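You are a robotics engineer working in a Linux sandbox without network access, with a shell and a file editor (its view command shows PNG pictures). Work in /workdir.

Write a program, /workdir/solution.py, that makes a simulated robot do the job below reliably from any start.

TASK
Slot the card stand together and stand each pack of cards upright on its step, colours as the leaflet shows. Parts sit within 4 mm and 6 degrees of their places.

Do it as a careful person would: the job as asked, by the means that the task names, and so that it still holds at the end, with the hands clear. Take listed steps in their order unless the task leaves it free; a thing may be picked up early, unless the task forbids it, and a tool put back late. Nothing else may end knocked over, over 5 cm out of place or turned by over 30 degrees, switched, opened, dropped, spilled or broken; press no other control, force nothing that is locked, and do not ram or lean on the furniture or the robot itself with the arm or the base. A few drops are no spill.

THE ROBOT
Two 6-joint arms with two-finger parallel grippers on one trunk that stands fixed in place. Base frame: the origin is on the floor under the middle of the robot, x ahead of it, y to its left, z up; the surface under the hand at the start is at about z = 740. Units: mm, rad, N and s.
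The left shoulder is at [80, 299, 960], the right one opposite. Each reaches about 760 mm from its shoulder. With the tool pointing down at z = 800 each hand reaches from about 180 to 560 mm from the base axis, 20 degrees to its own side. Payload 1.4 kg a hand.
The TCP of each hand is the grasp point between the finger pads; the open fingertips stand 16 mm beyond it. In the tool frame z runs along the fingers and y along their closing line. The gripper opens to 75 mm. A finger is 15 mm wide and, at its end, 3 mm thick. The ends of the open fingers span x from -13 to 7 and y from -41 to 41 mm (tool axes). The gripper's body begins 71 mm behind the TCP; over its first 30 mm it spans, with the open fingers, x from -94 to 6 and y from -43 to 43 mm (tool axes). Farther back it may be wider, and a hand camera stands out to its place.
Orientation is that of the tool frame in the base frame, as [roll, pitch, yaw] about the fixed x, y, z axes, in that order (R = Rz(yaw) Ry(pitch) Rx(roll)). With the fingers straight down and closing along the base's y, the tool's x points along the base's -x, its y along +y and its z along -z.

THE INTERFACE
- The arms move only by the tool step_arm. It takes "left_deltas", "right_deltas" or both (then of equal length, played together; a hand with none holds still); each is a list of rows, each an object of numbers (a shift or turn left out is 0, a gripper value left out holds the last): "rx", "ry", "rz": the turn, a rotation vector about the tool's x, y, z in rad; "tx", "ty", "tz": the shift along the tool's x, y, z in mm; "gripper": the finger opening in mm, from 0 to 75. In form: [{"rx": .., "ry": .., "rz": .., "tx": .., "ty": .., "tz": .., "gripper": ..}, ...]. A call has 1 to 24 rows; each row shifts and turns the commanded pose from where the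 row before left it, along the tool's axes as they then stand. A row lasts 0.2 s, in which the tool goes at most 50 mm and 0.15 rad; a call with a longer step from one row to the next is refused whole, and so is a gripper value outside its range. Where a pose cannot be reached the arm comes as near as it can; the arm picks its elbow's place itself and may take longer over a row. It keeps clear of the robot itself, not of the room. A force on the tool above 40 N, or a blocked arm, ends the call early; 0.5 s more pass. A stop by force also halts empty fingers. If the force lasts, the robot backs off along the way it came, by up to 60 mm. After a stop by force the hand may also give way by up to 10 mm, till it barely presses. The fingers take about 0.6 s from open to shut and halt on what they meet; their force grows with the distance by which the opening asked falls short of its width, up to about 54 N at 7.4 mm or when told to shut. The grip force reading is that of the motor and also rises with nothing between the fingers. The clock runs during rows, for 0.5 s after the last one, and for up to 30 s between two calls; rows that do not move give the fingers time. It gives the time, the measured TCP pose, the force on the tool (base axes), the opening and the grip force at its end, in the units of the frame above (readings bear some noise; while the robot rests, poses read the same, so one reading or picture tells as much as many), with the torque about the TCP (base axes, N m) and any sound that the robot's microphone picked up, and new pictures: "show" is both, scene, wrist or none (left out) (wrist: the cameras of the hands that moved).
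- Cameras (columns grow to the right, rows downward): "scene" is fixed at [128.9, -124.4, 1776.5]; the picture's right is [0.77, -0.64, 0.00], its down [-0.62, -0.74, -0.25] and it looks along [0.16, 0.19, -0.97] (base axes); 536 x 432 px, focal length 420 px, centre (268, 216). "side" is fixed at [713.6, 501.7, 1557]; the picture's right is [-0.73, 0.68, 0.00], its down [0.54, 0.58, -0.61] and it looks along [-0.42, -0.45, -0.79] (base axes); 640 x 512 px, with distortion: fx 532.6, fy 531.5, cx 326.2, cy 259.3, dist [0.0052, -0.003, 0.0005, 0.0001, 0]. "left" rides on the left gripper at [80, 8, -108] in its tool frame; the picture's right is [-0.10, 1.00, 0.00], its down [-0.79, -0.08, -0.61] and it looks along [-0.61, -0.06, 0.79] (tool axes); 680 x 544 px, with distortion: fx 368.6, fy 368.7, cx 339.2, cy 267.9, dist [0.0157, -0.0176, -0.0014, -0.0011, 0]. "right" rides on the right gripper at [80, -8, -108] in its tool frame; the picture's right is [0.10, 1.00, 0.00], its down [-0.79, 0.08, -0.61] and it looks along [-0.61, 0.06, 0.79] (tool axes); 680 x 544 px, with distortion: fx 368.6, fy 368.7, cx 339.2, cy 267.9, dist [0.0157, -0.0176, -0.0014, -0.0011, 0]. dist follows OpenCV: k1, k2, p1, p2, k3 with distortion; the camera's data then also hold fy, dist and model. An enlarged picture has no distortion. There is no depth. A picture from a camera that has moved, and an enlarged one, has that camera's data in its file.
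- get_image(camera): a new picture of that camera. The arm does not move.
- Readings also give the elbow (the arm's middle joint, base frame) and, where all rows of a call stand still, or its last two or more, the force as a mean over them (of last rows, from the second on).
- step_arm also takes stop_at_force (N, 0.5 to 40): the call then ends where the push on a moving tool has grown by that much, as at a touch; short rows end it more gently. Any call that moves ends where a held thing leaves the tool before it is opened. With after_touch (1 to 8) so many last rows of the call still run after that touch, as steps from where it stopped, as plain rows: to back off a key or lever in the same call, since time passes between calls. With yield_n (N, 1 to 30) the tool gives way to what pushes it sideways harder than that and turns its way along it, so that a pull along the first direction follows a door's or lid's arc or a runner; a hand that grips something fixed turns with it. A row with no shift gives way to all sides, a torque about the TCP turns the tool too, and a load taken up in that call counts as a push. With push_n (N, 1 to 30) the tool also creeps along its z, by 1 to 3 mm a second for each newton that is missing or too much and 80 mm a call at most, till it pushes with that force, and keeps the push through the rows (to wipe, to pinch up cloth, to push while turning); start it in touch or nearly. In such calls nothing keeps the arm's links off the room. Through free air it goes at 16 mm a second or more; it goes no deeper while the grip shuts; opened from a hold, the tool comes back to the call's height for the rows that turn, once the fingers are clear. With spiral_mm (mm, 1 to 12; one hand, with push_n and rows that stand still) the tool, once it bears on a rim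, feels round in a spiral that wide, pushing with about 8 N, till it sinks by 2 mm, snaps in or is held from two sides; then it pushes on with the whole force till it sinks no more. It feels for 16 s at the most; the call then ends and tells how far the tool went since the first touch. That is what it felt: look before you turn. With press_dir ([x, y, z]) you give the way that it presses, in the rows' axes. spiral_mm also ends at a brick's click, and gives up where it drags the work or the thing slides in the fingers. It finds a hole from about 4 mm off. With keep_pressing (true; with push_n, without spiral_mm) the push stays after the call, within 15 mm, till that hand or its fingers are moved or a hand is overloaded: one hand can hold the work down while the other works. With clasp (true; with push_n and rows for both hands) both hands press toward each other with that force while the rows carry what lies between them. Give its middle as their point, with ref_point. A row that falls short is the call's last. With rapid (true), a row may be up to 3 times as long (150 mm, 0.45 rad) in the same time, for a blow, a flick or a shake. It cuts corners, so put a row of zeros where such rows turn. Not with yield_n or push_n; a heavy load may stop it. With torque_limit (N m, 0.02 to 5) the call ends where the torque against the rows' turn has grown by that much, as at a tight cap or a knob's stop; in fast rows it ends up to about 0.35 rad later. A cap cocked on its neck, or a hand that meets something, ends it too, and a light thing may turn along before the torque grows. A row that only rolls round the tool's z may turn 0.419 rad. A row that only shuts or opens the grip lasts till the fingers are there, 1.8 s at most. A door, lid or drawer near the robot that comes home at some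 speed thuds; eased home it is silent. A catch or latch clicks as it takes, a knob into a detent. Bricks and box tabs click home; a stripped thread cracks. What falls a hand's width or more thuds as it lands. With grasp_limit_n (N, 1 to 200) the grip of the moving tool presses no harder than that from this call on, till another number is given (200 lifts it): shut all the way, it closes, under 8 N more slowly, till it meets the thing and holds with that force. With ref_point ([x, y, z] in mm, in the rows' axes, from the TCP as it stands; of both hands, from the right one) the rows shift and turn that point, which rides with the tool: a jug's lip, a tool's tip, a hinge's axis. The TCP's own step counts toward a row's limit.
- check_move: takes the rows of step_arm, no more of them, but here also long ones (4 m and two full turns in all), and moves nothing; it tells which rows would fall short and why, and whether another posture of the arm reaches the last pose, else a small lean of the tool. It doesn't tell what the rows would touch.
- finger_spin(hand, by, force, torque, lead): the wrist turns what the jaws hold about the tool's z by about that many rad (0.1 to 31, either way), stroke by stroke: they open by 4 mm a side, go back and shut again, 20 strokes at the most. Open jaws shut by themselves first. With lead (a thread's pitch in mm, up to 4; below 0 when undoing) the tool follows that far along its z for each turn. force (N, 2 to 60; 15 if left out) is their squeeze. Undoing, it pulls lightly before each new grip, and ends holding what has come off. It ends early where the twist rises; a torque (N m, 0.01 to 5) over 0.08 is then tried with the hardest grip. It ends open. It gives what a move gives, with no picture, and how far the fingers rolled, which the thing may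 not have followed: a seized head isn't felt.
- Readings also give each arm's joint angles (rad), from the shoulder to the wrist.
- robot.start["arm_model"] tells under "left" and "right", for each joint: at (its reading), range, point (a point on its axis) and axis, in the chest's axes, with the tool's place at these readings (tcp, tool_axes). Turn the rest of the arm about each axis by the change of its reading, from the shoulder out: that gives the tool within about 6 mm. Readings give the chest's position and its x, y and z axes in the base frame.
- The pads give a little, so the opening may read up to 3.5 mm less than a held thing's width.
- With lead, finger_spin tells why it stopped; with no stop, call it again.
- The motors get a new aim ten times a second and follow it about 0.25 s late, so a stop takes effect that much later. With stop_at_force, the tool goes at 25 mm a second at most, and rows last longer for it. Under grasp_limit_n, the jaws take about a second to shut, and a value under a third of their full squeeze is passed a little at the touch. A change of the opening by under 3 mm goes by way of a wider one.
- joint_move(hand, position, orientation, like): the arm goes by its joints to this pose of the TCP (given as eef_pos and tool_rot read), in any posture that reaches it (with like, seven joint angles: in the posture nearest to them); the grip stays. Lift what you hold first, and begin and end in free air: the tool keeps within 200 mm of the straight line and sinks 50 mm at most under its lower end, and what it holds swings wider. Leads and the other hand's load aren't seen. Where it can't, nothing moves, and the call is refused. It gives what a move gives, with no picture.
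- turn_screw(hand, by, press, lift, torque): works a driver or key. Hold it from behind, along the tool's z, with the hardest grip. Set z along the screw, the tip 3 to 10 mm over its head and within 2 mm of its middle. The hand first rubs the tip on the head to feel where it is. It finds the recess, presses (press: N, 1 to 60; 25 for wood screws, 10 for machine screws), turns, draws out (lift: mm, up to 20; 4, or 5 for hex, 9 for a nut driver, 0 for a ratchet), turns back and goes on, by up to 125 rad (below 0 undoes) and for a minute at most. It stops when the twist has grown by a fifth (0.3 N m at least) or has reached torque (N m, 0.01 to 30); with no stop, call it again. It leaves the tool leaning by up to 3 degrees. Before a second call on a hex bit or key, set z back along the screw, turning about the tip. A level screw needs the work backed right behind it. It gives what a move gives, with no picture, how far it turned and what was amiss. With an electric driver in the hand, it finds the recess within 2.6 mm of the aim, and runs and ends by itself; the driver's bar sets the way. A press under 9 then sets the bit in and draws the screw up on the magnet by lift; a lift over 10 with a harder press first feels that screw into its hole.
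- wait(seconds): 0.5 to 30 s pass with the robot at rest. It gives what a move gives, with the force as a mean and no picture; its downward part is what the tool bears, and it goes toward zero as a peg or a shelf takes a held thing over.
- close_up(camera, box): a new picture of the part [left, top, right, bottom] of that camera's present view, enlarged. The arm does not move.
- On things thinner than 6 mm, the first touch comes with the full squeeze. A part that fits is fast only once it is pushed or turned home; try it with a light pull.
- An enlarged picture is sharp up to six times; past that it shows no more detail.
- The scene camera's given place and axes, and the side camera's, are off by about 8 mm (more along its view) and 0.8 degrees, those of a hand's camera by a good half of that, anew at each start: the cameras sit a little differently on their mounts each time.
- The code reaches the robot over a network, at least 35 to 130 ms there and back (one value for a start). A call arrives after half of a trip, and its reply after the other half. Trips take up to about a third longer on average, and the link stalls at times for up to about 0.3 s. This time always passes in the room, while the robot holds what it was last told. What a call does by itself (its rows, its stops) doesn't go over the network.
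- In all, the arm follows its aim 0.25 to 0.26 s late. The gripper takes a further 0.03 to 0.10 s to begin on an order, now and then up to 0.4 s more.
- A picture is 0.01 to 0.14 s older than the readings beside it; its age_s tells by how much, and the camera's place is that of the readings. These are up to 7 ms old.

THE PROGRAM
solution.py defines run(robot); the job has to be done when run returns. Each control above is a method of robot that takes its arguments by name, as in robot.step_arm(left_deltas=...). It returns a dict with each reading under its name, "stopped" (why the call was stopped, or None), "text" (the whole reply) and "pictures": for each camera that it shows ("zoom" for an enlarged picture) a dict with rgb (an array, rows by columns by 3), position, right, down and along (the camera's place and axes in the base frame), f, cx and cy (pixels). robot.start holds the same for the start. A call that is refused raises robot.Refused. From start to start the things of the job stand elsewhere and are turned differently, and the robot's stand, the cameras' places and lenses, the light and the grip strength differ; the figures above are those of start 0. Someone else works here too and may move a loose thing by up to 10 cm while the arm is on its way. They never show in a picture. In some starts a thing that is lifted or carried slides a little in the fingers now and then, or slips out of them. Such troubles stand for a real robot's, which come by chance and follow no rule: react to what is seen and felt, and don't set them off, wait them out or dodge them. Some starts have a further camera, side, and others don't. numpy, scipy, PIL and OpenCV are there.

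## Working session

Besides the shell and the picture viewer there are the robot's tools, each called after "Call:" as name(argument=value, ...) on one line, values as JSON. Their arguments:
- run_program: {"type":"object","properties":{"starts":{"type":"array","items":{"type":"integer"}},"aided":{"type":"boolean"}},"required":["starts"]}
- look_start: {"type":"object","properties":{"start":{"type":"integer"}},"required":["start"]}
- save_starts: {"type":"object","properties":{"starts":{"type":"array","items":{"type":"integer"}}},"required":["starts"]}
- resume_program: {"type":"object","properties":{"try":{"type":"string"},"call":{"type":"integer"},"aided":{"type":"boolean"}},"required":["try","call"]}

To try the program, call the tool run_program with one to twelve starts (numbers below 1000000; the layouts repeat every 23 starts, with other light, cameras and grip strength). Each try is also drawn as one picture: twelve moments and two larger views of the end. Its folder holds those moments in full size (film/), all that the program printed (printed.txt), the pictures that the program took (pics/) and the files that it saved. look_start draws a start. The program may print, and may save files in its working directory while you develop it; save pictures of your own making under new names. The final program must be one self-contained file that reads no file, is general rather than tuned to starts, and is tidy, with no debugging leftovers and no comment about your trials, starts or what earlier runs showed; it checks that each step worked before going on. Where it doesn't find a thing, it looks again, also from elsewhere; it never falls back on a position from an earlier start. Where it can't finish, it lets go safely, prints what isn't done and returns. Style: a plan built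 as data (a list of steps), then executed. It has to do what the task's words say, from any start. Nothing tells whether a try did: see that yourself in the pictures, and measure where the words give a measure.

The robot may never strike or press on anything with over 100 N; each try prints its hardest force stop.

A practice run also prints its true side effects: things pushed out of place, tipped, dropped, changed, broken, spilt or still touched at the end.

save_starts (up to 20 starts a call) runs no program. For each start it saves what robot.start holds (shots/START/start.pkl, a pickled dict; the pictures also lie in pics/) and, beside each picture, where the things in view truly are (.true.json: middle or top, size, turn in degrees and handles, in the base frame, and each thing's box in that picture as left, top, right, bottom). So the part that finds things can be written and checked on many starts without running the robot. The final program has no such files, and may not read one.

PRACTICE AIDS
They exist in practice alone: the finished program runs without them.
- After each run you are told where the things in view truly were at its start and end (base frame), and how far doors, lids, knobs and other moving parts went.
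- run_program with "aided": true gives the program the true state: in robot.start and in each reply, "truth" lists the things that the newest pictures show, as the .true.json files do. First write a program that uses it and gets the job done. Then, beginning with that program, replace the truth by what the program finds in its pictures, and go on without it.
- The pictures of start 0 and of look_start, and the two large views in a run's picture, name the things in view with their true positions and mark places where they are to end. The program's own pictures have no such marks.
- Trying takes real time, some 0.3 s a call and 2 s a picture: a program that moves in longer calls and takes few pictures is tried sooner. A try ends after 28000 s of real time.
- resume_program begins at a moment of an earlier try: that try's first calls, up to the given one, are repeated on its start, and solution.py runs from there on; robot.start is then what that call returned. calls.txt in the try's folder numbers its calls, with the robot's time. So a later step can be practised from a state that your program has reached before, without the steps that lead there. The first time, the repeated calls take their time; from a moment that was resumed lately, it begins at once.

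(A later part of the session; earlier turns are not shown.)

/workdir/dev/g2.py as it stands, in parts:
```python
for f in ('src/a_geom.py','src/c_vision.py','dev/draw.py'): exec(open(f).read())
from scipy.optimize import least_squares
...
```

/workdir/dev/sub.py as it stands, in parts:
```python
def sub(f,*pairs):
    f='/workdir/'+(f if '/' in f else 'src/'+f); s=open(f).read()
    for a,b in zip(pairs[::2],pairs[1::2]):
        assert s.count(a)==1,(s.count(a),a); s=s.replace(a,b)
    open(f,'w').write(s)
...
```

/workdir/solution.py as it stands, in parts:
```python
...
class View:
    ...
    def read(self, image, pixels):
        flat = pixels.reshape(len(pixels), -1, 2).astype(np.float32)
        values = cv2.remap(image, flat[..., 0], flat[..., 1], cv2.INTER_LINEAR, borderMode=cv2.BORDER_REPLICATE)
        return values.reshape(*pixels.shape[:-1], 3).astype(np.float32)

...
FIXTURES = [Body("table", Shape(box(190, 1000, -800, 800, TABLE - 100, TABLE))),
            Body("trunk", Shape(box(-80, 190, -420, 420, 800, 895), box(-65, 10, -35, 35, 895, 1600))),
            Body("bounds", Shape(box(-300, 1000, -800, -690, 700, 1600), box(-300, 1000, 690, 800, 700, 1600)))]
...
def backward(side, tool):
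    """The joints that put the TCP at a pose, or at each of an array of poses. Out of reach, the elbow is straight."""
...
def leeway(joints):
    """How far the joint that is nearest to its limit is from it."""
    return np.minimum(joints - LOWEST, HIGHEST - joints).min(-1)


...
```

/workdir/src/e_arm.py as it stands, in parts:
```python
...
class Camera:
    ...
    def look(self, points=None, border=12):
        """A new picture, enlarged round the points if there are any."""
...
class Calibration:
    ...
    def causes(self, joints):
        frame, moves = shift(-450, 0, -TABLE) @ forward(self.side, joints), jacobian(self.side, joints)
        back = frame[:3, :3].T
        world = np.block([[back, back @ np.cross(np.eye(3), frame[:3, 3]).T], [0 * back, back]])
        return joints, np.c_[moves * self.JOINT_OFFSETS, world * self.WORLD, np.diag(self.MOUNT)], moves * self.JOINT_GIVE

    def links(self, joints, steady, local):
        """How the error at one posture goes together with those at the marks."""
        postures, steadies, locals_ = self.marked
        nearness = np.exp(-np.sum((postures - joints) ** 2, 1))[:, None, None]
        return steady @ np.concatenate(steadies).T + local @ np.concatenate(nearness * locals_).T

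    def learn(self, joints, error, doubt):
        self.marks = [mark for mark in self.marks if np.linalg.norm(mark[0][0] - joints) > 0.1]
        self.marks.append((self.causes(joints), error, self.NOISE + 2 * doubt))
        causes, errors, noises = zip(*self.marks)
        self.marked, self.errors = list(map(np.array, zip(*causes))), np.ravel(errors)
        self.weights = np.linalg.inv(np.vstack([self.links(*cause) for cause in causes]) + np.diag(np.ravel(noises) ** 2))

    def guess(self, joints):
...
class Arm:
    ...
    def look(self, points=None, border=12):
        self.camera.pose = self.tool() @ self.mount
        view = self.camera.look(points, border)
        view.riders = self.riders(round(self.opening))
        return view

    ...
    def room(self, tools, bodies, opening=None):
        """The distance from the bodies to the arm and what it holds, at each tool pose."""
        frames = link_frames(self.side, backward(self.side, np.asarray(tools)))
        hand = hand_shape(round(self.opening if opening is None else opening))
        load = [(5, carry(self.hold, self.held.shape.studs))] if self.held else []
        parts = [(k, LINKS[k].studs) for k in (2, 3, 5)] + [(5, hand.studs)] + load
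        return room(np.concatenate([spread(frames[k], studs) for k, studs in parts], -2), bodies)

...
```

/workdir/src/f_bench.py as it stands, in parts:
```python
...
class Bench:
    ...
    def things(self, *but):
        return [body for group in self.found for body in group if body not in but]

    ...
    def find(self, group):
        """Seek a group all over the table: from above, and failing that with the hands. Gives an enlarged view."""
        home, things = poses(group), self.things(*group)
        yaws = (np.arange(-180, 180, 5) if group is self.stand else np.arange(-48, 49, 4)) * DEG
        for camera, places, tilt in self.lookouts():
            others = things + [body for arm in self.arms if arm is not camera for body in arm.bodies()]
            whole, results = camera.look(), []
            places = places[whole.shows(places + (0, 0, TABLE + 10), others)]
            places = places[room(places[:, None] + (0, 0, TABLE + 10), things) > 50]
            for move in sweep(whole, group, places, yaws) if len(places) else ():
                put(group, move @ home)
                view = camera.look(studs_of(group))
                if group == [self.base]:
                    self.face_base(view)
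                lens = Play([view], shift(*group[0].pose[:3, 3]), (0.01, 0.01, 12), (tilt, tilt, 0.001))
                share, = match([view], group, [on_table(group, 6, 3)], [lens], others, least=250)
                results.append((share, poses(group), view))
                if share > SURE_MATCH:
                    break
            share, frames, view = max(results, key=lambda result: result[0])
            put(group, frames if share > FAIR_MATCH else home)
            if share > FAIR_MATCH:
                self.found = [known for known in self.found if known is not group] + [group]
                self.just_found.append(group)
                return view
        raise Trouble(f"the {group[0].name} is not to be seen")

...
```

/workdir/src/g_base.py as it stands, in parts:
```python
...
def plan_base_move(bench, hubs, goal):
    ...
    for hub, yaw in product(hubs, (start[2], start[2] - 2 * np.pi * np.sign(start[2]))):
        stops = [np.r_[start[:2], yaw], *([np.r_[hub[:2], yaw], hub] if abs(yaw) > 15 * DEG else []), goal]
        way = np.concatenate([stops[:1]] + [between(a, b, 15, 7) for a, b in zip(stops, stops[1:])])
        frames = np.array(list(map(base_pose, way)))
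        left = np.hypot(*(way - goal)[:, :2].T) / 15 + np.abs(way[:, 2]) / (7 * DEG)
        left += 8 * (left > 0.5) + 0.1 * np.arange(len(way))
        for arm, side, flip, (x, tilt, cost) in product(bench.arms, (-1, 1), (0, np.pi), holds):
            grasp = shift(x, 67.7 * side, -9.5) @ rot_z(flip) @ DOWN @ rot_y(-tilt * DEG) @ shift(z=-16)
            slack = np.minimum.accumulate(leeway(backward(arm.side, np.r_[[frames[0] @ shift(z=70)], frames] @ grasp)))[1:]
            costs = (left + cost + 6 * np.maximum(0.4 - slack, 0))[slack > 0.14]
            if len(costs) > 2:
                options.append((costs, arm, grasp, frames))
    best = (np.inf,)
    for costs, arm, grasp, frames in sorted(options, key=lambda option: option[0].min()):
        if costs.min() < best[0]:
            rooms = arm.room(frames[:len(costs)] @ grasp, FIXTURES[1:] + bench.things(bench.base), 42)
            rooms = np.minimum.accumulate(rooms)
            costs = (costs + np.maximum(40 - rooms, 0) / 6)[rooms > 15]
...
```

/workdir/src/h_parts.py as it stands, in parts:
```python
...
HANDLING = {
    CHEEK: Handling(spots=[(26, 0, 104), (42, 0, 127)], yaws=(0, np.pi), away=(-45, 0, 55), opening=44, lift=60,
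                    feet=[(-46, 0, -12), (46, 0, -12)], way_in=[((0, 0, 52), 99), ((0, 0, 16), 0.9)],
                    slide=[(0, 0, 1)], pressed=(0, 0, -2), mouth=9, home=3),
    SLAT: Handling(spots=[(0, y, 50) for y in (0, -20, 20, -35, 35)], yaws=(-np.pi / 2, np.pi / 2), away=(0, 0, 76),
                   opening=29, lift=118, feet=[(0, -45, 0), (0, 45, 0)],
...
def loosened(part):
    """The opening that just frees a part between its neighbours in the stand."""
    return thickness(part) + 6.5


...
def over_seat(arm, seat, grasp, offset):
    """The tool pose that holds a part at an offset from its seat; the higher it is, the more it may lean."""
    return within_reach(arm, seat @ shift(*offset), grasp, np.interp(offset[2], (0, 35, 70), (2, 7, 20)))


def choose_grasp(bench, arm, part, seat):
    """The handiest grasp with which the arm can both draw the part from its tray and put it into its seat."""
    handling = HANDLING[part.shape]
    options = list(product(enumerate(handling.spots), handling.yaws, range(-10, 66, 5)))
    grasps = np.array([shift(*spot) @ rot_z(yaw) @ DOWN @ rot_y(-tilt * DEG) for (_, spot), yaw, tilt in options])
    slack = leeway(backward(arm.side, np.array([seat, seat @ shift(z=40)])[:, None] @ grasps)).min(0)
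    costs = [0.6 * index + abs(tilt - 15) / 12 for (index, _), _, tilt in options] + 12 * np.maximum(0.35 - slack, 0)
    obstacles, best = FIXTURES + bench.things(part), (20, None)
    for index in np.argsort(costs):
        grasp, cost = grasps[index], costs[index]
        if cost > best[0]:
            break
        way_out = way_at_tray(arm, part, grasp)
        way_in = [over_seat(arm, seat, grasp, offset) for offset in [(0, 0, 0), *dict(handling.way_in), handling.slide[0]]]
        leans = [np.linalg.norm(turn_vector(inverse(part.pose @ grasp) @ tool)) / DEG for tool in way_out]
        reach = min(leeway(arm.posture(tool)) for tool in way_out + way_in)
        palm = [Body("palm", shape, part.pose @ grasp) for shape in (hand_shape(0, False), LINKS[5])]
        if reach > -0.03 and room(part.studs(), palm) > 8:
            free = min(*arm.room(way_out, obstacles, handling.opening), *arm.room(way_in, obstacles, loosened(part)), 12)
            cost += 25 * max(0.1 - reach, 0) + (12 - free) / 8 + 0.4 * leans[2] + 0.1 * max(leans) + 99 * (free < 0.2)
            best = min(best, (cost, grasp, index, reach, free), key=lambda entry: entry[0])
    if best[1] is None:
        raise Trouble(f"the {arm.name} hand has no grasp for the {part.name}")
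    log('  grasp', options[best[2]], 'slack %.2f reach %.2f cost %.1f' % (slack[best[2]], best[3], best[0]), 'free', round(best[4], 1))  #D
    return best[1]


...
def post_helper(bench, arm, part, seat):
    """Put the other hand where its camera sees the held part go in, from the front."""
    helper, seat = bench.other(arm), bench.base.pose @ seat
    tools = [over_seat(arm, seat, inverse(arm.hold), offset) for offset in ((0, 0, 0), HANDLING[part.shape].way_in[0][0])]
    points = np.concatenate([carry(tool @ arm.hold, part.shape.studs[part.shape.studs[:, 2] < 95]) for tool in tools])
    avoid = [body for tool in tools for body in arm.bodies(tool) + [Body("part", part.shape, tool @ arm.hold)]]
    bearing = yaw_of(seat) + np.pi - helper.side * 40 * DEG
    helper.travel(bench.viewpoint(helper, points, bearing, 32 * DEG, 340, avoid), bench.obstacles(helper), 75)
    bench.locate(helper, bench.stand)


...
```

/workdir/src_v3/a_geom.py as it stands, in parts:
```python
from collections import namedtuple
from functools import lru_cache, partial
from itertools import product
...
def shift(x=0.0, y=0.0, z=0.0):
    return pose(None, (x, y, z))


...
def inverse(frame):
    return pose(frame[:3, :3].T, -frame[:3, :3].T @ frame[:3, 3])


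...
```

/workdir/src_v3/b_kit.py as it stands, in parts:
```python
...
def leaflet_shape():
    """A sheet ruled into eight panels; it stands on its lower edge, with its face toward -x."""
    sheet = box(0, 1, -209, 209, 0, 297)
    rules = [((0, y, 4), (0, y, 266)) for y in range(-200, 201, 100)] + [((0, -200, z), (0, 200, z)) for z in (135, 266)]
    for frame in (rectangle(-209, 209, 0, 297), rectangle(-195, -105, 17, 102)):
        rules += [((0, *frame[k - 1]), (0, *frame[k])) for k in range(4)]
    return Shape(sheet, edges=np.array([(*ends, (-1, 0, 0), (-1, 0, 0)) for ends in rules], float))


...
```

```bash
cd /workdir && cp -r src src_v4 && python3 - <<'E'
exec(open('dev/sub.py').read())
sub('a_geom.py','from collections import namedtuple\n','''"""Slot the card stand together and stand each pack of cards on its step.

Things are found by fitting the edges of their shapes to the pictures. One hand carries a part while the other hand's
camera watches it go in. The plan is a list of steps (see make_plan); each step checks its result and is tried again
after a trouble.
"""
from collections import namedtuple
''')
sub('b_kit.py','''    rules = [((0, y, 4), (0, y, 266)) for y in range(-200, 201, 100)] + [((0, -200, z), (0, 200, z)) for z in (135, 266)]
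''','''    rules = [((0, y, 4), (0, y, 266)) for y in range(-200, 201, 100)]
    rules += [((0, -200, z), (0, 200, z)) for z in (135, 266)]
''')
sub('e_arm.py','''        return joints, np.c_[moves * self.JOINT_OFFSETS, world * self.WORLD, np.diag(self.MOUNT)], moves * self.JOINT_GIVE
''','''        steady = np.c_[moves * self.JOINT_OFFSETS, world * self.WORLD, np.diag(self.MOUNT)]
        return joints, steady, moves * self.JOINT_GIVE
''','''        self.weights = np.linalg.inv(np.vstack([self.links(*cause) for cause in causes]) + np.diag(np.ravel(noises) ** 2))
''','''        links = np.vstack([self.links(*cause) for cause in causes])
        self.weights = np.linalg.inv(links + np.diag(np.ravel(noises) ** 2))
''')
sub('g_base.py','''            slack = np.minimum.accumulate(leeway(backward(arm.side, np.r_[[frames[0] @ shift(z=70)], frames] @ grasp)))[1:]
''','''            tools = np.r_[[frames[0] @ shift(z=70)], frames] @ grasp
            slack = np.minimum.accumulate(leeway(backward(arm.side, tools)))[1:]
''')
sub('f_bench.py','whole, results = camera.look(), []','whole, results = camera.look(), [(0, home, None)]')
sub('h_parts.py','''        way_in = [over_seat(arm, seat, grasp, offset) for offset in [(0, 0, 0), *dict(handling.way_in), handling.slide[0]]]
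''','''        way_in = [over_seat(arm, seat, grasp, offset) for offset in stations]
''','''    obstacles, best = FIXTURES + bench.things(part), (20, None)
''','''    stations = [(0, 0, 0), *dict(handling.way_in), handling.slide[0]]
    obstacles, best = FIXTURES + bench.things(part), (20, None)
''','''            free = min(*arm.room(way_out, obstacles, handling.opening), *arm.room(way_in, obstacles, loosened(part)), 12)
''','''            free = min(12, *arm.room(way_out, obstacles, handling.opening),
                       *arm.room(way_in, obstacles, loosened(part)))
''','''            best = min(best, (cost, grasp, index, reach, free), key=lambda entry: entry[0])
''','''            if cost < best[0]:
                best = (cost, grasp)
                best += (index, reach, free)  #D
''','''    tools = [over_seat(arm, seat, inverse(arm.hold), offset) for offset in ((0, 0, 0), HANDLING[part.shape].way_in[0][0])]
''','''    ends = [(0, 0, 0), HANDLING[part.shape].way_in[0][0]]
    tools = [over_seat(arm, seat, inverse(arm.hold), offset) for offset in ends]
''','(0, y, 50) for y in (0, -20, 20, -35, 35)], yaws=(-np.pi / 2, np.pi / 2), away=(0, 0, 76)','(0, y, 52) for y in (0, -20, 20, -35, 35)], yaws=(-np.pi / 2, np.pi / 2), away=(0, 0, 74)')
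E
diff src_v3/h_parts.py src_v4/h_parts.py | grep -n "SLAT: Handling"; python3 dev/build.py final && awk 'length>120{print FILENAME": "FNR": "length}' solution.py; python3 dev/build.py; bash dev/all.sh
```

```text
10:<     SLAT: Handling(spots=[(0, y, 58) for y in (0, -20, 20, -35, 35)], yaws=(-np.pi / 2, np.pi / 2), away=(0, 0, 68),
14:>     SLAT: Handling(spots=[(0, y, 50) for y in (0, -20, 20, -35, 35)], yaws=(-np.pi / 2, np.pi / 2), away=(0, 0, 76),
1696 lines
1774 lines
0 16s rows 3919 basemoves 2 0/15 0/15 0/15 0/15 0/15 0/15 0/15 0/25 0/15 0/20 0/25 0/35 0/40 min slack/reach/free [0.33, 0.09, 1.7] cost 3.4 maxchecks 96
1 20s rows 4023 basemoves 2 0/15 0/15 0/15 0/15 0/15 0/20 0/25 0/35 0/15 0/15 0/30 0/35 0/45 min slack/reach/free [0.26, 0.06, 1.4] cost 7.0 maxchecks 102
2 17s rows 4114 basemoves 2 0/15 0/15 0/15 0/15 0/15 0/15 0/20 0/25 0/15 0/15 0/25 0/30 0/40 min slack/reach/free [0.32, 0.06, 1.8] cost 4.3 maxchecks 92
3 19s rows 3821 basemoves 1 0/15 0/15 0/15 0/15 0/15 0/20 0/30 0/35 0/10 0/15 0/30 0/40 0/45 min slack/reach/free [0.3, 0.06, 1.2] cost 6.4 maxchecks 74
4 18s rows 3833 basemoves 1 0/15 0/15 0/15 0/15 0/15 0/20 0/30 0/35 0/15 0/20 0/30 0/40 0/45 min slack/reach/free [0.33, 0.07, 1.0] cost 5.9 maxchecks 111
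5 26s rows 3795 basemoves 1 0/15 0/15 1/-10 1/-5 1/0 1/10 1/15 0/15 0/15 0/25 0/30 0/35 0/40 min slack/reach/free [0.18, 0.04, 0.6] cost 4.9 maxchecks 133
6 16s rows 3702 basemoves 1 0/15 0/15 0/15 0/15 0/15 0/15 0/20 0/30 0/15 0/15 0/20 0/30 0/40 min slack/reach/free [0.35, 0.07, 1.7] cost 3.3 maxchecks 104
7 18s rows 4004 basemoves 1 0/15 0/15 0/15 0/15 0/15 0/20 0/30 0/35 0/15 0/10 0/20 0/30 0/40 min slack/reach/free [0.32, 0.07, 1.2] cost 4.9 maxchecks 140
8 17s rows 3829 basemoves 1 0/15 0/15 0/15 0/15 0/15 0/20 0/25 0/35 0/15 1/15 0/25 0/35 0/45 min slack/reach/free [0.32, 0.06, 1.8] cost 5.7 maxchecks 97
9 17s rows 3855 basemoves 1 0/15 0/15 0/15 0/15 0/15 0/20 0/30 0/35 0/15 1/20 0/30 0/40 0/50 min slack/reach/free [0.34, 0.06, 1.2] cost 5.8 maxchecks 100
10 20s rows 4137 basemoves 2 0/15 0/20 0/15 0/15 0/20 0/30 0/40 0/45 0/15 0/15 0/25 0/40 0/40 min slack/reach/free [0.2, 0.06, 0.5] cost 7.3 maxchecks 149
11 15s rows 3702 basemoves 1 0/15 0/15 0/15 0/15 0/15 0/15 0/20 0/25 0/15 0/15 0/25 0/30 0/40 min slack/reach/free [0.32, 0.11, 1.8] cost 3.3 maxchecks 95
12 17s rows 3886 basemoves 1 0/15 0/15 0/15 0/15 0/15 0/15 0/20 0/30 0/15 0/15 0/20 0/30 0/40 min slack/reach/free [0.33, 0.07, 1.7] cost 4.7 maxchecks 92
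13 20s rows 4046 basemoves 1 0/15 0/20 0/15 0/15 0/20 0/25 0/35 0/45 0/5 0/15 0/25 0/30 0/30 min slack/reach/free [0.08, 0.06, 0.5] cost 7.8 maxchecks 119
14 16s rows 3703 basemoves 1 0/15 0/15 0/15 0/15 0/15 0/15 0/20 0/30 0/15 0/15 0/25 0/30 0/40 min slack/reach/free [0.38, 0.08, 1.8] cost 3.3 maxchecks 134
15 18s rows 3984 basemoves 1 0/15 0/15 0/15 0/15 0/15 0/25 0/30 0/40 0/10 0/15 0/25 0/35 0/45 min slack/reach/free [0.34, 0.06, 1.2] cost 5.5 maxchecks 115
16 16s rows 4141 basemoves 2 0/15 0/15 0/15 0/15 0/15 0/15 0/20 0/25 0/15 0/15 0/25 0/30 0/40 min slack/reach/free [0.3, 0.06, 1.8] cost 3.5 maxchecks 85
17 19s rows 3757 basemoves 1 0/15 0/15 0/15 0/15 0/15 0/20 0/30 0/35 0/20 0/20 0/30 0/40 0/45 min slack/reach/free [0.32, 0.06, 1.0] cost 6.6 maxchecks 100
18 17s rows 4151 basemoves 2 0/15 0/15 0/15 0/15 0/15 0/15 0/20 0/30 0/15 0/15 0/20 0/30 0/40 min slack/reach/free [0.33, 0.07, 1.7] cost 3.9 maxchecks 128
19 19s rows 3802 basemoves 1 0/15 0/15 0/15 0/15 0/15 0/20 0/25 0/35 0/15 0/15 0/30 0/35 0/40 min slack/reach/free [0.27, 0.06, 1.9] cost 6.3 maxchecks 76
20 16s rows 4140 basemoves 2 0/15 0/15 0/15 0/15 0/15 0/15 0/20 0/30 0/15 0/15 0/20 0/30 0/40 min slack/reach/free [0.34, 0.08, 1.7] cost 3.3 maxchecks 94
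21 16s rows 3953 basemoves 2 0/15 0/15 0/15 0/15 0/15 0/15 0/15 0/25 0/15 0/20 0/25 0/35 0/40 min slack/reach/free [0.34, 0.1, 1.7] cost 3.3 maxchecks 105
22 15s rows 3677 basemoves 1 0/15 0/15 0/15 0/15 0/15 0/15 0/20 0/30 0/15 0/15 0/20 0/30 0/35 min slack/reach/free [0.32, 0.07, 1.7] cost 4.3 maxchecks 75
```

Call:
run_program(starts=[92,93,95,97,99,102,105,107,109,114])

```text
start 92: the program ran to its end; ended at 1309 s after 582 calls; force stops 0; side effects: none; picture: runs/027_start92/film.png
truly, at the start (base frame, mm): card stand base middle [436.0, 74.0, 749.0], turned 85.0 degrees; stepped cheek middle [401.0, 446.0, 838.0], turned -90.0 degrees; stepped cheek middle [399.0, -267.0, 838.0], turned -91.0 degrees; teal name slat middle [302.0, 327.0, 790.0], turned -90.0 degrees; plain slat middle [342.0, 327.0, 790.0], turned -90.0 degrees; plain slat middle [382.0, 327.0, 790.0], turned -90.0 degrees; plain slat middle [422.0, 328.0, 790.0], turned -90.0 degrees; plain slat middle [462.0, 328.0, 790.0], turned -90.0 degrees; plain slat middle [502.0, 328.0, 790.0], turned -90.0 degrees; yellow notecard pack middle [401.0, -151.0, 793.0], turned -91.0 degrees; pink notecard pack middle [498.0, -152.0, 793.0], turned -91.0 degrees; green notecard pack middle [303.0, -150.0, 793.0], turned -91.0 degrees; purple notecard pack middle [352.0, -150.0, 793.0], turned -91.0 degrees; blue notecard pack middle [449.0, -152.0, 793.0], turned -91.0 degrees; card pack tray middle [400.0, -187.0, 756.0], turned -91.0 degrees; slat tray middle [402.0, 358.0, 756.0], turned -90.0 degrees
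truly, at the end (base frame, mm): card stand base middle [367.0, 49.0, 749.0], turned -90.0 degrees; stepped cheek middle [367.0, 95.0, 837.0], turned -90.0 degrees; stepped cheek middle [368.0, 4.0, 837.0], turned -90.0 degrees; teal name slat middle [315.0, 49.0, 802.0], turned -90.0 degrees; plain slat middle [336.0, 49.0, 828.0], turned -89.0 degrees; plain slat middle [357.0, 49.0, 854.0], turned -89.0 degrees; plain slat middle [378.0, 49.0, 880.0], turned -89.0 degrees; plain slat middle [399.0, 50.0, 906.0], turned -89.0 degrees; plain slat middle [420.0, 50.0, 932.0], turned -90.0 degrees; yellow notecard pack middle [327.0, 48.0, 859.0], turned -89.0 degrees; pink notecard pack middle [368.0, 47.0, 911.0], turned -89.0 degrees; green notecard pack middle [347.0, 49.0, 885.0], turned -89.0 degrees; purple notecard pack middle [410.0, 48.0, 963.0], turned -89.0 degrees; blue notecard pack middle [390.0, 48.0, 937.0], turned -89.0 degrees; slat tray middle [401.0, 357.0, 756.0], turned -90.0 degrees; card pack tray middle [401.0, -187.0, 756.0], turned -91.0 degrees
The stand is slotted together and every pack stands on its step.

start 93: the program ran to its end; ended at 1237 s after 547 calls; force stops 0; side effects: none; picture: runs/027_start93/film.png
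truly, at the start (base frame, mm): card stand base middle [507.0, 34.0, 749.0], turned 112.0 degrees; stepped cheek middle [500.0, 393.0, 838.0], turned -90.0 degrees; stepped cheek middle [529.0, -312.0, 838.0], turned -78.0 degrees; teal name slat middle [400.0, 275.0, 790.0], turned -90.0 degrees; plain slat middle [440.0, 275.0, 790.0], turned -90.0 degrees; plain slat middle [480.0, 275.0, 790.0], turned -90.0 degrees; plain slat middle [520.0, 275.0, 790.0], turned -90.0 degrees; plain slat middle [560.0, 275.0, 790.0], turned -90.0 degrees; plain slat middle [600.0, 275.0, 790.0], turned -90.0 degrees; yellow notecard pack middle [506.0, -199.0, 793.0], turned -78.0 degrees; pink notecard pack middle [602.0, -179.0, 793.0], turned -78.0 degrees; green notecard pack middle [410.0, -218.0, 793.0], turned -78.0 degrees; purple notecard pack middle [458.0, -209.0, 793.0], turned -78.0 degrees; blue notecard pack middle [554.0, -189.0, 793.0], turned -78.0 degrees; card pack tray middle [513.0, -234.0, 756.0], turned -78.0 degrees; slat tray middle [500.0, 305.0, 756.0], turned -90.0 degrees
truly, at the end (base frame, mm): card stand base middle [409.0, 0.0, 749.0], turned -89.0 degrees; stepped cheek middle [409.0, 46.0, 837.0], turned -89.0 degrees; stepped cheek middle [410.0, -45.0, 837.0], turned -89.0 degrees; teal name slat middle [357.0, 0.0, 802.0], turned -89.0 degrees; plain slat middle [378.0, 0.0, 828.0], turned -89.0 degrees; plain slat middle [399.0, 0.0, 854.0], turned -89.0 degrees; plain slat middle [420.0, 0.0, 880.0], turned -89.0 degrees; plain slat middle [440.0, 1.0, 906.0], turned -89.0 degrees; plain slat middle [462.0, 1.0, 932.0], turned -89.0 degrees; yellow notecard pack middle [366.0, -2.0, 859.0], turned -89.0 degrees; pink notecard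 pack middle [387.0, -2.0, 885.0], turned -89.0 degrees; green notecard pack middle [408.0, 0.0, 911.0], turned -89.0 degrees; purple notecard pack middle [429.0, 0.0, 937.0], turned -89.0 degrees; blue notecard pack middle [449.0, 0.0, 963.0], turned -89.0 degrees; slat tray middle [501.0, 305.0, 756.0], turned -90.0 degrees; card pack tray middle [510.0, -234.0, 756.0], turned -78.0 degrees
The stand is slotted together and every pack stands on its step.

start 95: the program ran to its end; ended at 1155 s after 518 calls; force stops 0; side effects: none; picture: runs/027_start95/film.png
truly, at the start (base frame, mm): card stand base middle [449.0, 15.0, 749.0], turned -17.0 degrees; stepped cheek middle [491.0, 353.0, 838.0], turned -85.0 degrees; stepped cheek middle [520.0, -356.0, 838.0], turned -86.0 degrees; teal name slat middle [403.0, 226.0, 790.0], turned -85.0 degrees; plain slat middle [443.0, 230.0, 790.0], turned -85.0 degrees; plain slat middle [483.0, 234.0, 790.0], turned -85.0 degrees; plain slat middle [523.0, 237.0, 790.0], turned -85.0 degrees; plain slat middle [562.0, 241.0, 790.0], turned -85.0 degrees; plain slat middle [602.0, 245.0, 790.0], turned -85.0 degrees; yellow notecard pack middle [512.0, -241.0, 793.0], turned -86.0 degrees; pink notecard pack middle [610.0, -234.0, 793.0], turned -86.0 degrees; green notecard pack middle [414.0, -247.0, 793.0], turned -86.0 degrees; purple notecard pack middle [463.0, -244.0, 793.0], turned -86.0 degrees; blue notecard pack middle [561.0, -238.0, 793.0], turned -86.0 degrees; slat tray middle [500.0, 265.0, 756.0], turned -85.0 degrees; card pack tray middle [514.0, -277.0, 756.0], turned -86.0 degrees
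truly, at the end (base frame, mm): card stand base middle [413.0, -2.0, 749.0], turned -89.0 degrees; stepped cheek middle [413.0, 44.0, 837.0], turned -89.0 degrees; stepped cheek middle [414.0, -47.0, 837.0], turned -89.0 degrees; teal name slat middle [361.0, -3.0, 802.0], turned -89.0 degrees; plain slat middle [382.0, -2.0, 828.0], turned -89.0 degrees; plain slat middle [403.0, -2.0, 854.0], turned -89.0 degrees; plain slat middle [424.0, -2.0, 880.0], turned -89.0 degrees; plain slat middle [445.0, -1.0, 906.0], turned -89.0 degrees; plain slat middle [466.0, -1.0, 932.0], turned -89.0 degrees; yellow notecard pack middle [371.0, -3.0, 859.0], turned -89.0 degrees; pink notecard pack middle [393.0, -3.0, 885.0], turned -89.0 degrees; green notecard pack middle [413.0, -2.0, 911.0], turned -89.0 degrees; purple notecard pack middle [433.0, -2.0, 937.0], turned -89.0 degrees; blue notecard pack middle [453.0, -1.0, 963.0], turned -89.0 degrees; card pack tray middle [514.0, -276.0, 756.0], turned -86.0 degrees; slat tray middle [502.0, 265.0, 756.0], turned -84.0 degrees
The stand is slotted together and every pack stands on its step.

start 97: the program ran to its end; ended at 1179 s after 531 calls; force stops 0; side effects: none; picture: runs/027_start97/film.png
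truly, at the start (base frame, mm): card stand base middle [509.0, 69.0, 749.0], turned -161.0 degrees; stepped cheek middle [475.0, 458.0, 838.0], turned -113.0 degrees; stepped cheek middle [457.0, -259.0, 838.0], turned -93.0 degrees; teal name slat middle [338.0, 388.0, 790.0], turned -113.0 degrees; plain slat middle [375.0, 372.0, 790.0], turned -113.0 degrees; plain slat middle [412.0, 357.0, 790.0], turned -113.0 degrees; plain slat middle [449.0, 342.0, 790.0], turned -113.0 degrees; plain slat middle [486.0, 326.0, 790.0], turned -113.0 degrees; plain slat middle [522.0, 311.0, 790.0], turned -113.0 degrees; yellow notecard pack middle [463.0, -143.0, 793.0], turned -93.0 degrees; pink notecard pack middle [561.0, -148.0, 793.0], turned -93.0 degrees; green notecard pack middle [365.0, -139.0, 793.0], turned -93.0 degrees; purple notecard pack middle [414.0, -141.0, 793.0], turned -93.0 degrees; blue notecard pack middle [512.0, -146.0, 793.0], turned -93.0 degrees; slat tray middle [442.0, 377.0, 756.0], turned -113.0 degrees; card pack tray middle [461.0, -179.0, 756.0], turned -93.0 degrees
truly, at the end (base frame, mm): card stand base middle [356.0, 59.0, 749.0], turned -90.0 degrees; stepped cheek middle [357.0, 104.0, 837.0], turned -90.0 degrees; stepped cheek middle [356.0, 14.0, 837.0], turned -90.0 degrees; teal name slat middle [304.0, 59.0, 802.0], turned -90.0 degrees; plain slat middle [325.0, 60.0, 828.0], turned -90.0 degrees; plain slat middle [346.0, 59.0, 854.0], turned -90.0 degrees; plain slat middle [367.0, 59.0, 880.0], turned -90.0 degrees; plain slat middle [388.0, 59.0, 906.0], turned -90.0 degrees; plain slat middle [409.0, 59.0, 932.0], turned -90.0 degrees; yellow notecard pack middle [315.0, 59.0, 859.0], turned -90.0 degrees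; pink notecard pack middle [336.0, 58.0, 885.0], turned -90.0 degrees; green notecard pack middle [357.0, 58.0, 911.0], turned -90.0 degrees; purple notecard pack middle [378.0, 60.0, 937.0], turned -90.0 degrees; blue notecard pack middle [463.0, 18.0, 785.0], turned -90.0 degrees; slat tray middle [442.0, 377.0, 756.0], turned -113.0 degrees
While trying to stand its pack on step 5: the pack slipped out of the fingers
While trying to stand its pack on step 5: the pack has fallen where it cannot be taken up
While trying to stand its pack on step 5: the pack has fallen where it cannot be taken up
While trying to stand its pack on step 5: the pack has fallen where it cannot be taken up
While trying to stand its pack on step 5: the pack has fallen where it cannot be taken up
While trying to stand its pack on step 5: the pack has fallen where it cannot be taken up
Stopped because the pack has fallen where it cannot be taken up. Not done: stand its pack on step 5; see that all is in place; draw the hands back.

start 99: the program ran to its end; ended at 1226 s after 540 calls; force stops 0; side effects: none; picture: runs/027_start99/film.png
truly, at the start (base frame, mm): card stand base middle [488.0, -123.0, 749.0], turned 10.0 degrees; stepped cheek middle [443.0, 237.0, 838.0], turned -86.0 degrees; stepped cheek middle [447.0, -460.0, 838.0], turned -93.0 degrees; teal name slat middle [351.0, 113.0, 790.0], turned -86.0 degrees; plain slat middle [391.0, 115.0, 790.0], turned -86.0 degrees; plain slat middle [431.0, 118.0, 790.0], turned -86.0 degrees; plain slat middle [471.0, 121.0, 790.0], turned -86.0 degrees; plain slat middle [511.0, 124.0, 790.0], turned -86.0 degrees; plain slat middle [551.0, 126.0, 790.0], turned -86.0 degrees; yellow notecard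 pack middle [453.0, -344.0, 793.0], turned -93.0 degrees; pink notecard pack middle [551.0, -349.0, 793.0], turned -93.0 degrees; green notecard pack middle [355.0, -339.0, 793.0], turned -93.0 degrees; purple notecard pack middle [404.0, -341.0, 793.0], turned -93.0 degrees; blue notecard pack middle [502.0, -346.0, 793.0], turned -93.0 degrees; card pack tray middle [451.0, -380.0, 756.0], turned -93.0 degrees; slat tray middle [449.0, 149.0, 756.0], turned -86.0 degrees
truly, at the end (base frame, mm): card stand base middle [355.0, -91.0, 749.0], turned -90.0 degrees; stepped cheek middle [355.0, -46.0, 837.0], turned -90.0 degrees; stepped cheek middle [355.0, -136.0, 837.0], turned -90.0 degrees; teal name slat middle [303.0, -92.0, 802.0], turned -90.0 degrees; plain slat middle [323.0, -92.0, 828.0], turned -89.0 degrees; plain slat middle [344.0, -91.0, 854.0], turned -90.0 degrees; plain slat middle [365.0, -91.0, 880.0], turned -90.0 degrees; plain slat middle [386.0, -91.0, 906.0], turned -90.0 degrees; plain slat middle [408.0, -91.0, 932.0], turned -89.0 degrees; yellow notecard pack middle [312.0, -92.0, 859.0], turned -90.0 degrees; pink notecard pack middle [332.0, -92.0, 885.0], turned -89.0 degrees; green notecard pack middle [353.0, -92.0, 911.0], turned -90.0 degrees; purple notecard pack middle [374.0, -91.0, 937.0], turned -89.0 degrees; blue notecard pack middle [395.0, -90.0, 963.0], turned -89.0 degrees; card pack tray middle [451.0, -380.0, 756.0], turned -93.0 degrees
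While trying to slot in slat 1: the right arm did not get there: out of reach
While trying to stand its pack on step 3: the base is not where it should be
The stand is slotted together and every pack stands on its step.

start 102: the program ran to its end; ended at 1272 s after 555 calls; force stops 0; side effects: none; picture: runs/027_start102/film.png
truly, at the start (base frame, mm): card stand base middle [395.0, -131.0, 749.0], turned 92.0 degrees; stepped cheek middle [486.0, 248.0, 838.0], turned -85.0 degrees; stepped cheek middle [508.0, -455.0, 838.0], turned -92.0 degrees; teal name slat middle [397.0, 122.0, 790.0], turned -85.0 degrees; plain slat middle [437.0, 125.0, 790.0], turned -85.0 degrees; plain slat middle [477.0, 129.0, 790.0], turned -85.0 degrees; plain slat middle [517.0, 132.0, 790.0], turned -85.0 degrees; plain slat middle [556.0, 136.0, 790.0], turned -85.0 degrees; plain slat middle [596.0, 139.0, 790.0], turned -85.0 degrees; yellow notecard pack middle [511.0, -339.0, 793.0], turned -92.0 degrees; pink notecard pack middle [609.0, -342.0, 793.0], turned -92.0 degrees; green notecard pack middle [413.0, -336.0, 793.0], turned -92.0 degrees; purple notecard pack middle [462.0, -338.0, 793.0], turned -92.0 degrees; blue notecard pack middle [560.0, -340.0, 793.0], turned -92.0 degrees; slat tray middle [494.0, 160.0, 756.0], turned -85.0 degrees; card pack tray middle [510.0, -375.0, 756.0], turned -92.0 degrees
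truly, at the end (base frame, mm): card stand base middle [407.0, -87.0, 749.0], turned -90.0 degrees; stepped cheek middle [406.0, -42.0, 837.0], turned -90.0 degrees; stepped cheek middle [407.0, -132.0, 837.0], turned -90.0 degrees; teal name slat middle [355.0, -87.0, 802.0], turned -89.0 degrees; plain slat middle [375.0, -87.0, 828.0], turned -89.0 degrees; plain slat middle [396.0, -87.0, 854.0], turned -89.0 degrees; plain slat middle [417.0, -87.0, 880.0], turned -89.0 degrees; plain slat middle [438.0, -87.0, 906.0], turned -89.0 degrees; plain slat middle [459.0, -87.0, 932.0], turned -89.0 degrees; yellow notecard pack middle [364.0, -88.0, 859.0], turned -89.0 degrees; pink notecard pack middle [384.0, -88.0, 885.0], turned -89.0 degrees; green notecard pack middle [405.0, -88.0, 911.0], turned -89.0 degrees; purple notecard pack middle [426.0, -87.0, 937.0], turned -89.0 degrees; blue notecard pack middle [447.0, -87.0, 963.0], turned -89.0 degrees; card pack tray middle [507.0, -373.0, 756.0], turned -91.0 degrees
The stand is slotted together and every pack stands on its step.

start 105: the program ran to its end; ended at 1231 s after 541 calls; force stops 0; side effects: none; picture: runs/027_start105/film.png
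truly, at the start (base frame, mm): card stand base middle [439.0, -100.0, 749.0], turned -64.0 degrees; stepped cheek middle [500.0, 254.0, 838.0], turned -90.0 degrees; stepped cheek middle [508.0, -469.0, 838.0], turned -85.0 degrees; teal name slat middle [399.0, 136.0, 790.0], turned -90.0 degrees; plain slat middle [439.0, 136.0, 790.0], turned -90.0 degrees; plain slat middle [479.0, 136.0, 790.0], turned -90.0 degrees; plain slat middle [519.0, 135.0, 790.0], turned -90.0 degrees; plain slat middle [559.0, 135.0, 790.0], turned -90.0 degrees; plain slat middle [599.0, 135.0, 790.0], turned -90.0 degrees; yellow notecard pack middle [499.0, -353.0, 793.0], turned -85.0 degrees; pink notecard pack middle [596.0, -345.0, 793.0], turned -85.0 degrees; green notecard pack middle [401.0, -361.0, 793.0], turned -85.0 degrees; purple notecard pack middle [450.0, -357.0, 793.0], turned -85.0 degrees; blue notecard pack middle [547.0, -349.0, 793.0], turned -85.0 degrees; card pack tray middle [501.0, -389.0, 756.0], turned -85.0 degrees; slat tray middle [500.0, 166.0, 756.0], turned -90.0 degrees
truly, at the end (base frame, mm): card stand base middle [407.0, -72.0, 749.0], turned -90.0 degrees; stepped cheek middle [408.0, -27.0, 837.0], turned -90.0 degrees; stepped cheek middle [408.0, -117.0, 837.0], turned -90.0 degrees; teal name slat middle [355.0, -71.0, 802.0], turned -90.0 degrees; plain slat middle [376.0, -71.0, 828.0], turned -90.0 degrees; plain slat middle [397.0, -72.0, 854.0], turned -90.0 degrees; plain slat middle [418.0, -72.0, 880.0], turned -90.0 degrees; plain slat middle [439.0, -72.0, 906.0], turned -90.0 degrees; plain slat middle [460.0, -72.0, 932.0], turned -90.0 degrees; yellow notecard pack middle [365.0, -71.0, 859.0], turned -90.0 degrees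; pink notecard pack middle [385.0, -73.0, 885.0], turned -90.0 degrees; green notecard pack middle [407.0, -71.0, 911.0], turned -90.0 degrees; purple notecard pack middle [428.0, -73.0, 937.0], turned -90.0 degrees; blue notecard pack middle [448.0, -73.0, 963.0], turned -90.0 degrees; card pack tray middle [502.0, -389.0, 756.0], turned -86.0 degrees
The stand is slotted together and every pack stands on its step.

start 107: the program ran to its end; ended at 1357 s after 581 calls; force stops 0; side effects: none; picture: runs/027_start107/film.png
truly, at the start (base frame, mm): card stand base middle [465.0, -99.0, 749.0], turned 33.0 degrees; stepped cheek middle [493.0, 257.0, 838.0], turned -92.0 degrees; stepped cheek middle [494.0, -445.0, 838.0], turned -90.0 degrees; teal name slat middle [390.0, 142.0, 790.0], turned -92.0 degrees; plain slat middle [430.0, 141.0, 790.0], turned -92.0 degrees; plain slat middle [470.0, 140.0, 790.0], turned -92.0 degrees; plain slat middle [510.0, 139.0, 790.0], turned -92.0 degrees; plain slat middle [550.0, 138.0, 790.0], turned -92.0 degrees; plain slat middle [590.0, 136.0, 790.0], turned -92.0 degrees; yellow notecard pack middle [493.0, -329.0, 793.0], turned -90.0 degrees; pink notecard pack middle [591.0, -329.0, 793.0], turned -90.0 degrees; green notecard pack middle [395.0, -330.0, 793.0], turned -90.0 degrees; purple notecard pack middle [444.0, -330.0, 793.0], turned -90.0 degrees; blue notecard pack middle [542.0, -329.0, 793.0], turned -90.0 degrees; slat tray middle [491.0, 169.0, 756.0], turned -92.0 degrees; card pack tray middle [493.0, -365.0, 756.0], turned -90.0 degrees
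truly, at the end (base frame, mm): card stand base middle [397.0, -63.0, 749.0], turned -90.0 degrees; stepped cheek middle [397.0, -18.0, 837.0], turned -90.0 degrees; stepped cheek middle [397.0, -108.0, 837.0], turned -90.0 degrees; teal name slat middle [344.0, -63.0, 802.0], turned -90.0 degrees; plain slat middle [366.0, -63.0, 828.0], turned -90.0 degrees; plain slat middle [387.0, -63.0, 854.0], turned -90.0 degrees; plain slat middle [407.0, -63.0, 880.0], turned -90.0 degrees; plain slat middle [429.0, -63.0, 906.0], turned -90.0 degrees; plain slat middle [450.0, -63.0, 932.0], turned -90.0 degrees; yellow notecard pack middle [353.0, -64.0, 859.0], turned -90.0 degrees; pink notecard pack middle [376.0, -65.0, 885.0], turned -90.0 degrees; green notecard pack middle [396.0, -65.0, 911.0], turned -90.0 degrees; purple notecard pack middle [416.0, -66.0, 937.0], turned -90.0 degrees; blue notecard pack middle [438.0, -63.0, 963.0], turned -91.0 degrees; card pack tray middle [493.0, -365.0, 756.0], turned -89.0 degrees
While trying to slot in slat 6: the slat is not where it should be
The stand is slotted together and every pack stands on its step.

start 109: the program ran to its end; ended at 1222 s after 550 calls; force stops 0; side effects: none; picture: runs/027_start109/film.png
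truly, at the start (base frame, mm): card stand base middle [466.0, 16.0, 749.0], turned -6.0 degrees; stepped cheek middle [507.0, 363.0, 838.0], turned -92.0 degrees; stepped cheek middle [507.0, -353.0, 838.0], turned -94.0 degrees; teal name slat middle [402.0, 249.0, 790.0], turned -92.0 degrees; plain slat middle [442.0, 248.0, 790.0], turned -92.0 degrees; plain slat middle [482.0, 246.0, 790.0], turned -92.0 degrees; plain slat middle [522.0, 244.0, 790.0], turned -92.0 degrees; plain slat middle [562.0, 243.0, 790.0], turned -92.0 degrees; plain slat middle [602.0, 241.0, 790.0], turned -92.0 degrees; yellow notecard pack middle [515.0, -237.0, 793.0], turned -94.0 degrees; pink notecard pack middle [613.0, -244.0, 793.0], turned -94.0 degrees; green notecard pack middle [417.0, -230.0, 793.0], turned -94.0 degrees; purple notecard pack middle [466.0, -234.0, 793.0], turned -94.0 degrees; blue notecard pack middle [564.0, -241.0, 793.0], turned -94.0 degrees; card pack tray middle [512.0, -273.0, 756.0], turned -94.0 degrees; slat tray middle [503.0, 275.0, 756.0], turned -92.0 degrees
truly, at the end (base frame, mm): card stand base middle [413.0, -20.0, 749.0], turned -90.0 degrees; stepped cheek middle [414.0, 26.0, 837.0], turned -90.0 degrees; stepped cheek middle [413.0, -65.0, 837.0], turned -90.0 degrees; teal name slat middle [361.0, -19.0, 802.0], turned -90.0 degrees; plain slat middle [381.0, -19.0, 828.0], turned -90.0 degrees; plain slat middle [402.0, -20.0, 854.0], turned -90.0 degrees; plain slat middle [424.0, -20.0, 880.0], turned -90.0 degrees; plain slat middle [444.0, -20.0, 906.0], turned -90.0 degrees; plain slat middle [466.0, -20.0, 932.0], turned -90.0 degrees; yellow notecard pack middle [371.0, -20.0, 859.0], turned -90.0 degrees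; pink notecard pack middle [390.0, -18.0, 885.0], turned -90.0 degrees; green notecard pack middle [411.0, -20.0, 911.0], turned -90.0 degrees; purple notecard pack middle [433.0, -21.0, 937.0], turned -90.0 degrees; blue notecard pack middle [453.0, -21.0, 963.0], turned -90.0 degrees; slat tray middle [499.0, 276.0, 756.0], turned -93.0 degrees; card pack tray middle [512.0, -273.0, 756.0], turned -94.0 degrees
The stand is slotted together and every pack stands on its step.

start 114: the program ran to its end; ended at 1092 s after 504 calls; force stops 0; side effects: none; picture: runs/027_start114/film.png
truly, at the start (base frame, mm): card stand base middle [467.0, -27.0, 749.0], turned -32.0 degrees; stepped cheek middle [454.0, 355.0, 838.0], turned -94.0 degrees; stepped cheek middle [464.0, -367.0, 838.0], turned -82.0 degrees; teal name slat middle [346.0, 244.0, 790.0], turned -94.0 degrees; plain slat middle [386.0, 241.0, 790.0], turned -94.0 degrees; plain slat middle [426.0, 239.0, 790.0], turned -94.0 degrees; plain slat middle [466.0, 236.0, 790.0], turned -94.0 degrees; plain slat middle [505.0, 233.0, 790.0], turned -94.0 degrees; plain slat middle [545.0, 231.0, 790.0], turned -94.0 degrees; yellow notecard pack middle [447.0, -252.0, 793.0], turned -82.0 degrees; pink notecard pack middle [544.0, -238.0, 793.0], turned -82.0 degrees; green notecard pack middle [350.0, -267.0, 793.0], turned -82.0 degrees; purple notecard pack middle [398.0, -260.0, 793.0], turned -82.0 degrees; blue notecard pack middle [495.0, -245.0, 793.0], turned -82.0 degrees; card pack tray middle [452.0, -288.0, 756.0], turned -82.0 degrees; slat tray middle [448.0, 267.0, 756.0], turned -94.0 degrees
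truly, at the end (base frame, mm): card stand base middle [355.0, -32.0, 749.0], turned -89.0 degrees; stepped cheek middle [355.0, 13.0, 837.0], turned -89.0 degrees; stepped cheek middle [356.0, -77.0, 837.0], turned -89.0 degrees; teal name slat middle [303.0, -33.0, 802.0], turned -89.0 degrees; plain slat middle [324.0, -33.0, 828.0], turned -89.0 degrees; plain slat middle [345.0, -32.0, 854.0], turned -89.0 degrees; plain slat middle [365.0, -32.0, 880.0], turned -89.0 degrees; plain slat middle [386.0, -32.0, 906.0], turned -89.0 degrees; plain slat middle [408.0, -32.0, 932.0], turned -89.0 degrees; yellow notecard pack middle [312.0, -34.0, 859.0], turned -89.0 degrees; pink notecard pack middle [334.0, -35.0, 885.0], turned -89.0 degrees; green notecard pack middle [355.0, -33.0, 911.0], turned -89.0 degrees; purple notecard pack middle [374.0, -33.0, 937.0], turned -89.0 degrees; blue notecard pack middle [395.0, -32.0, 963.0], turned -89.0 degrees; slat tray middle [448.0, 267.0, 756.0], turned -94.0 degrees; card pack tray middle [452.0, -288.0, 756.0], turned -82.0 degrees
The stand is slotted together and every pack stands on its step.
```

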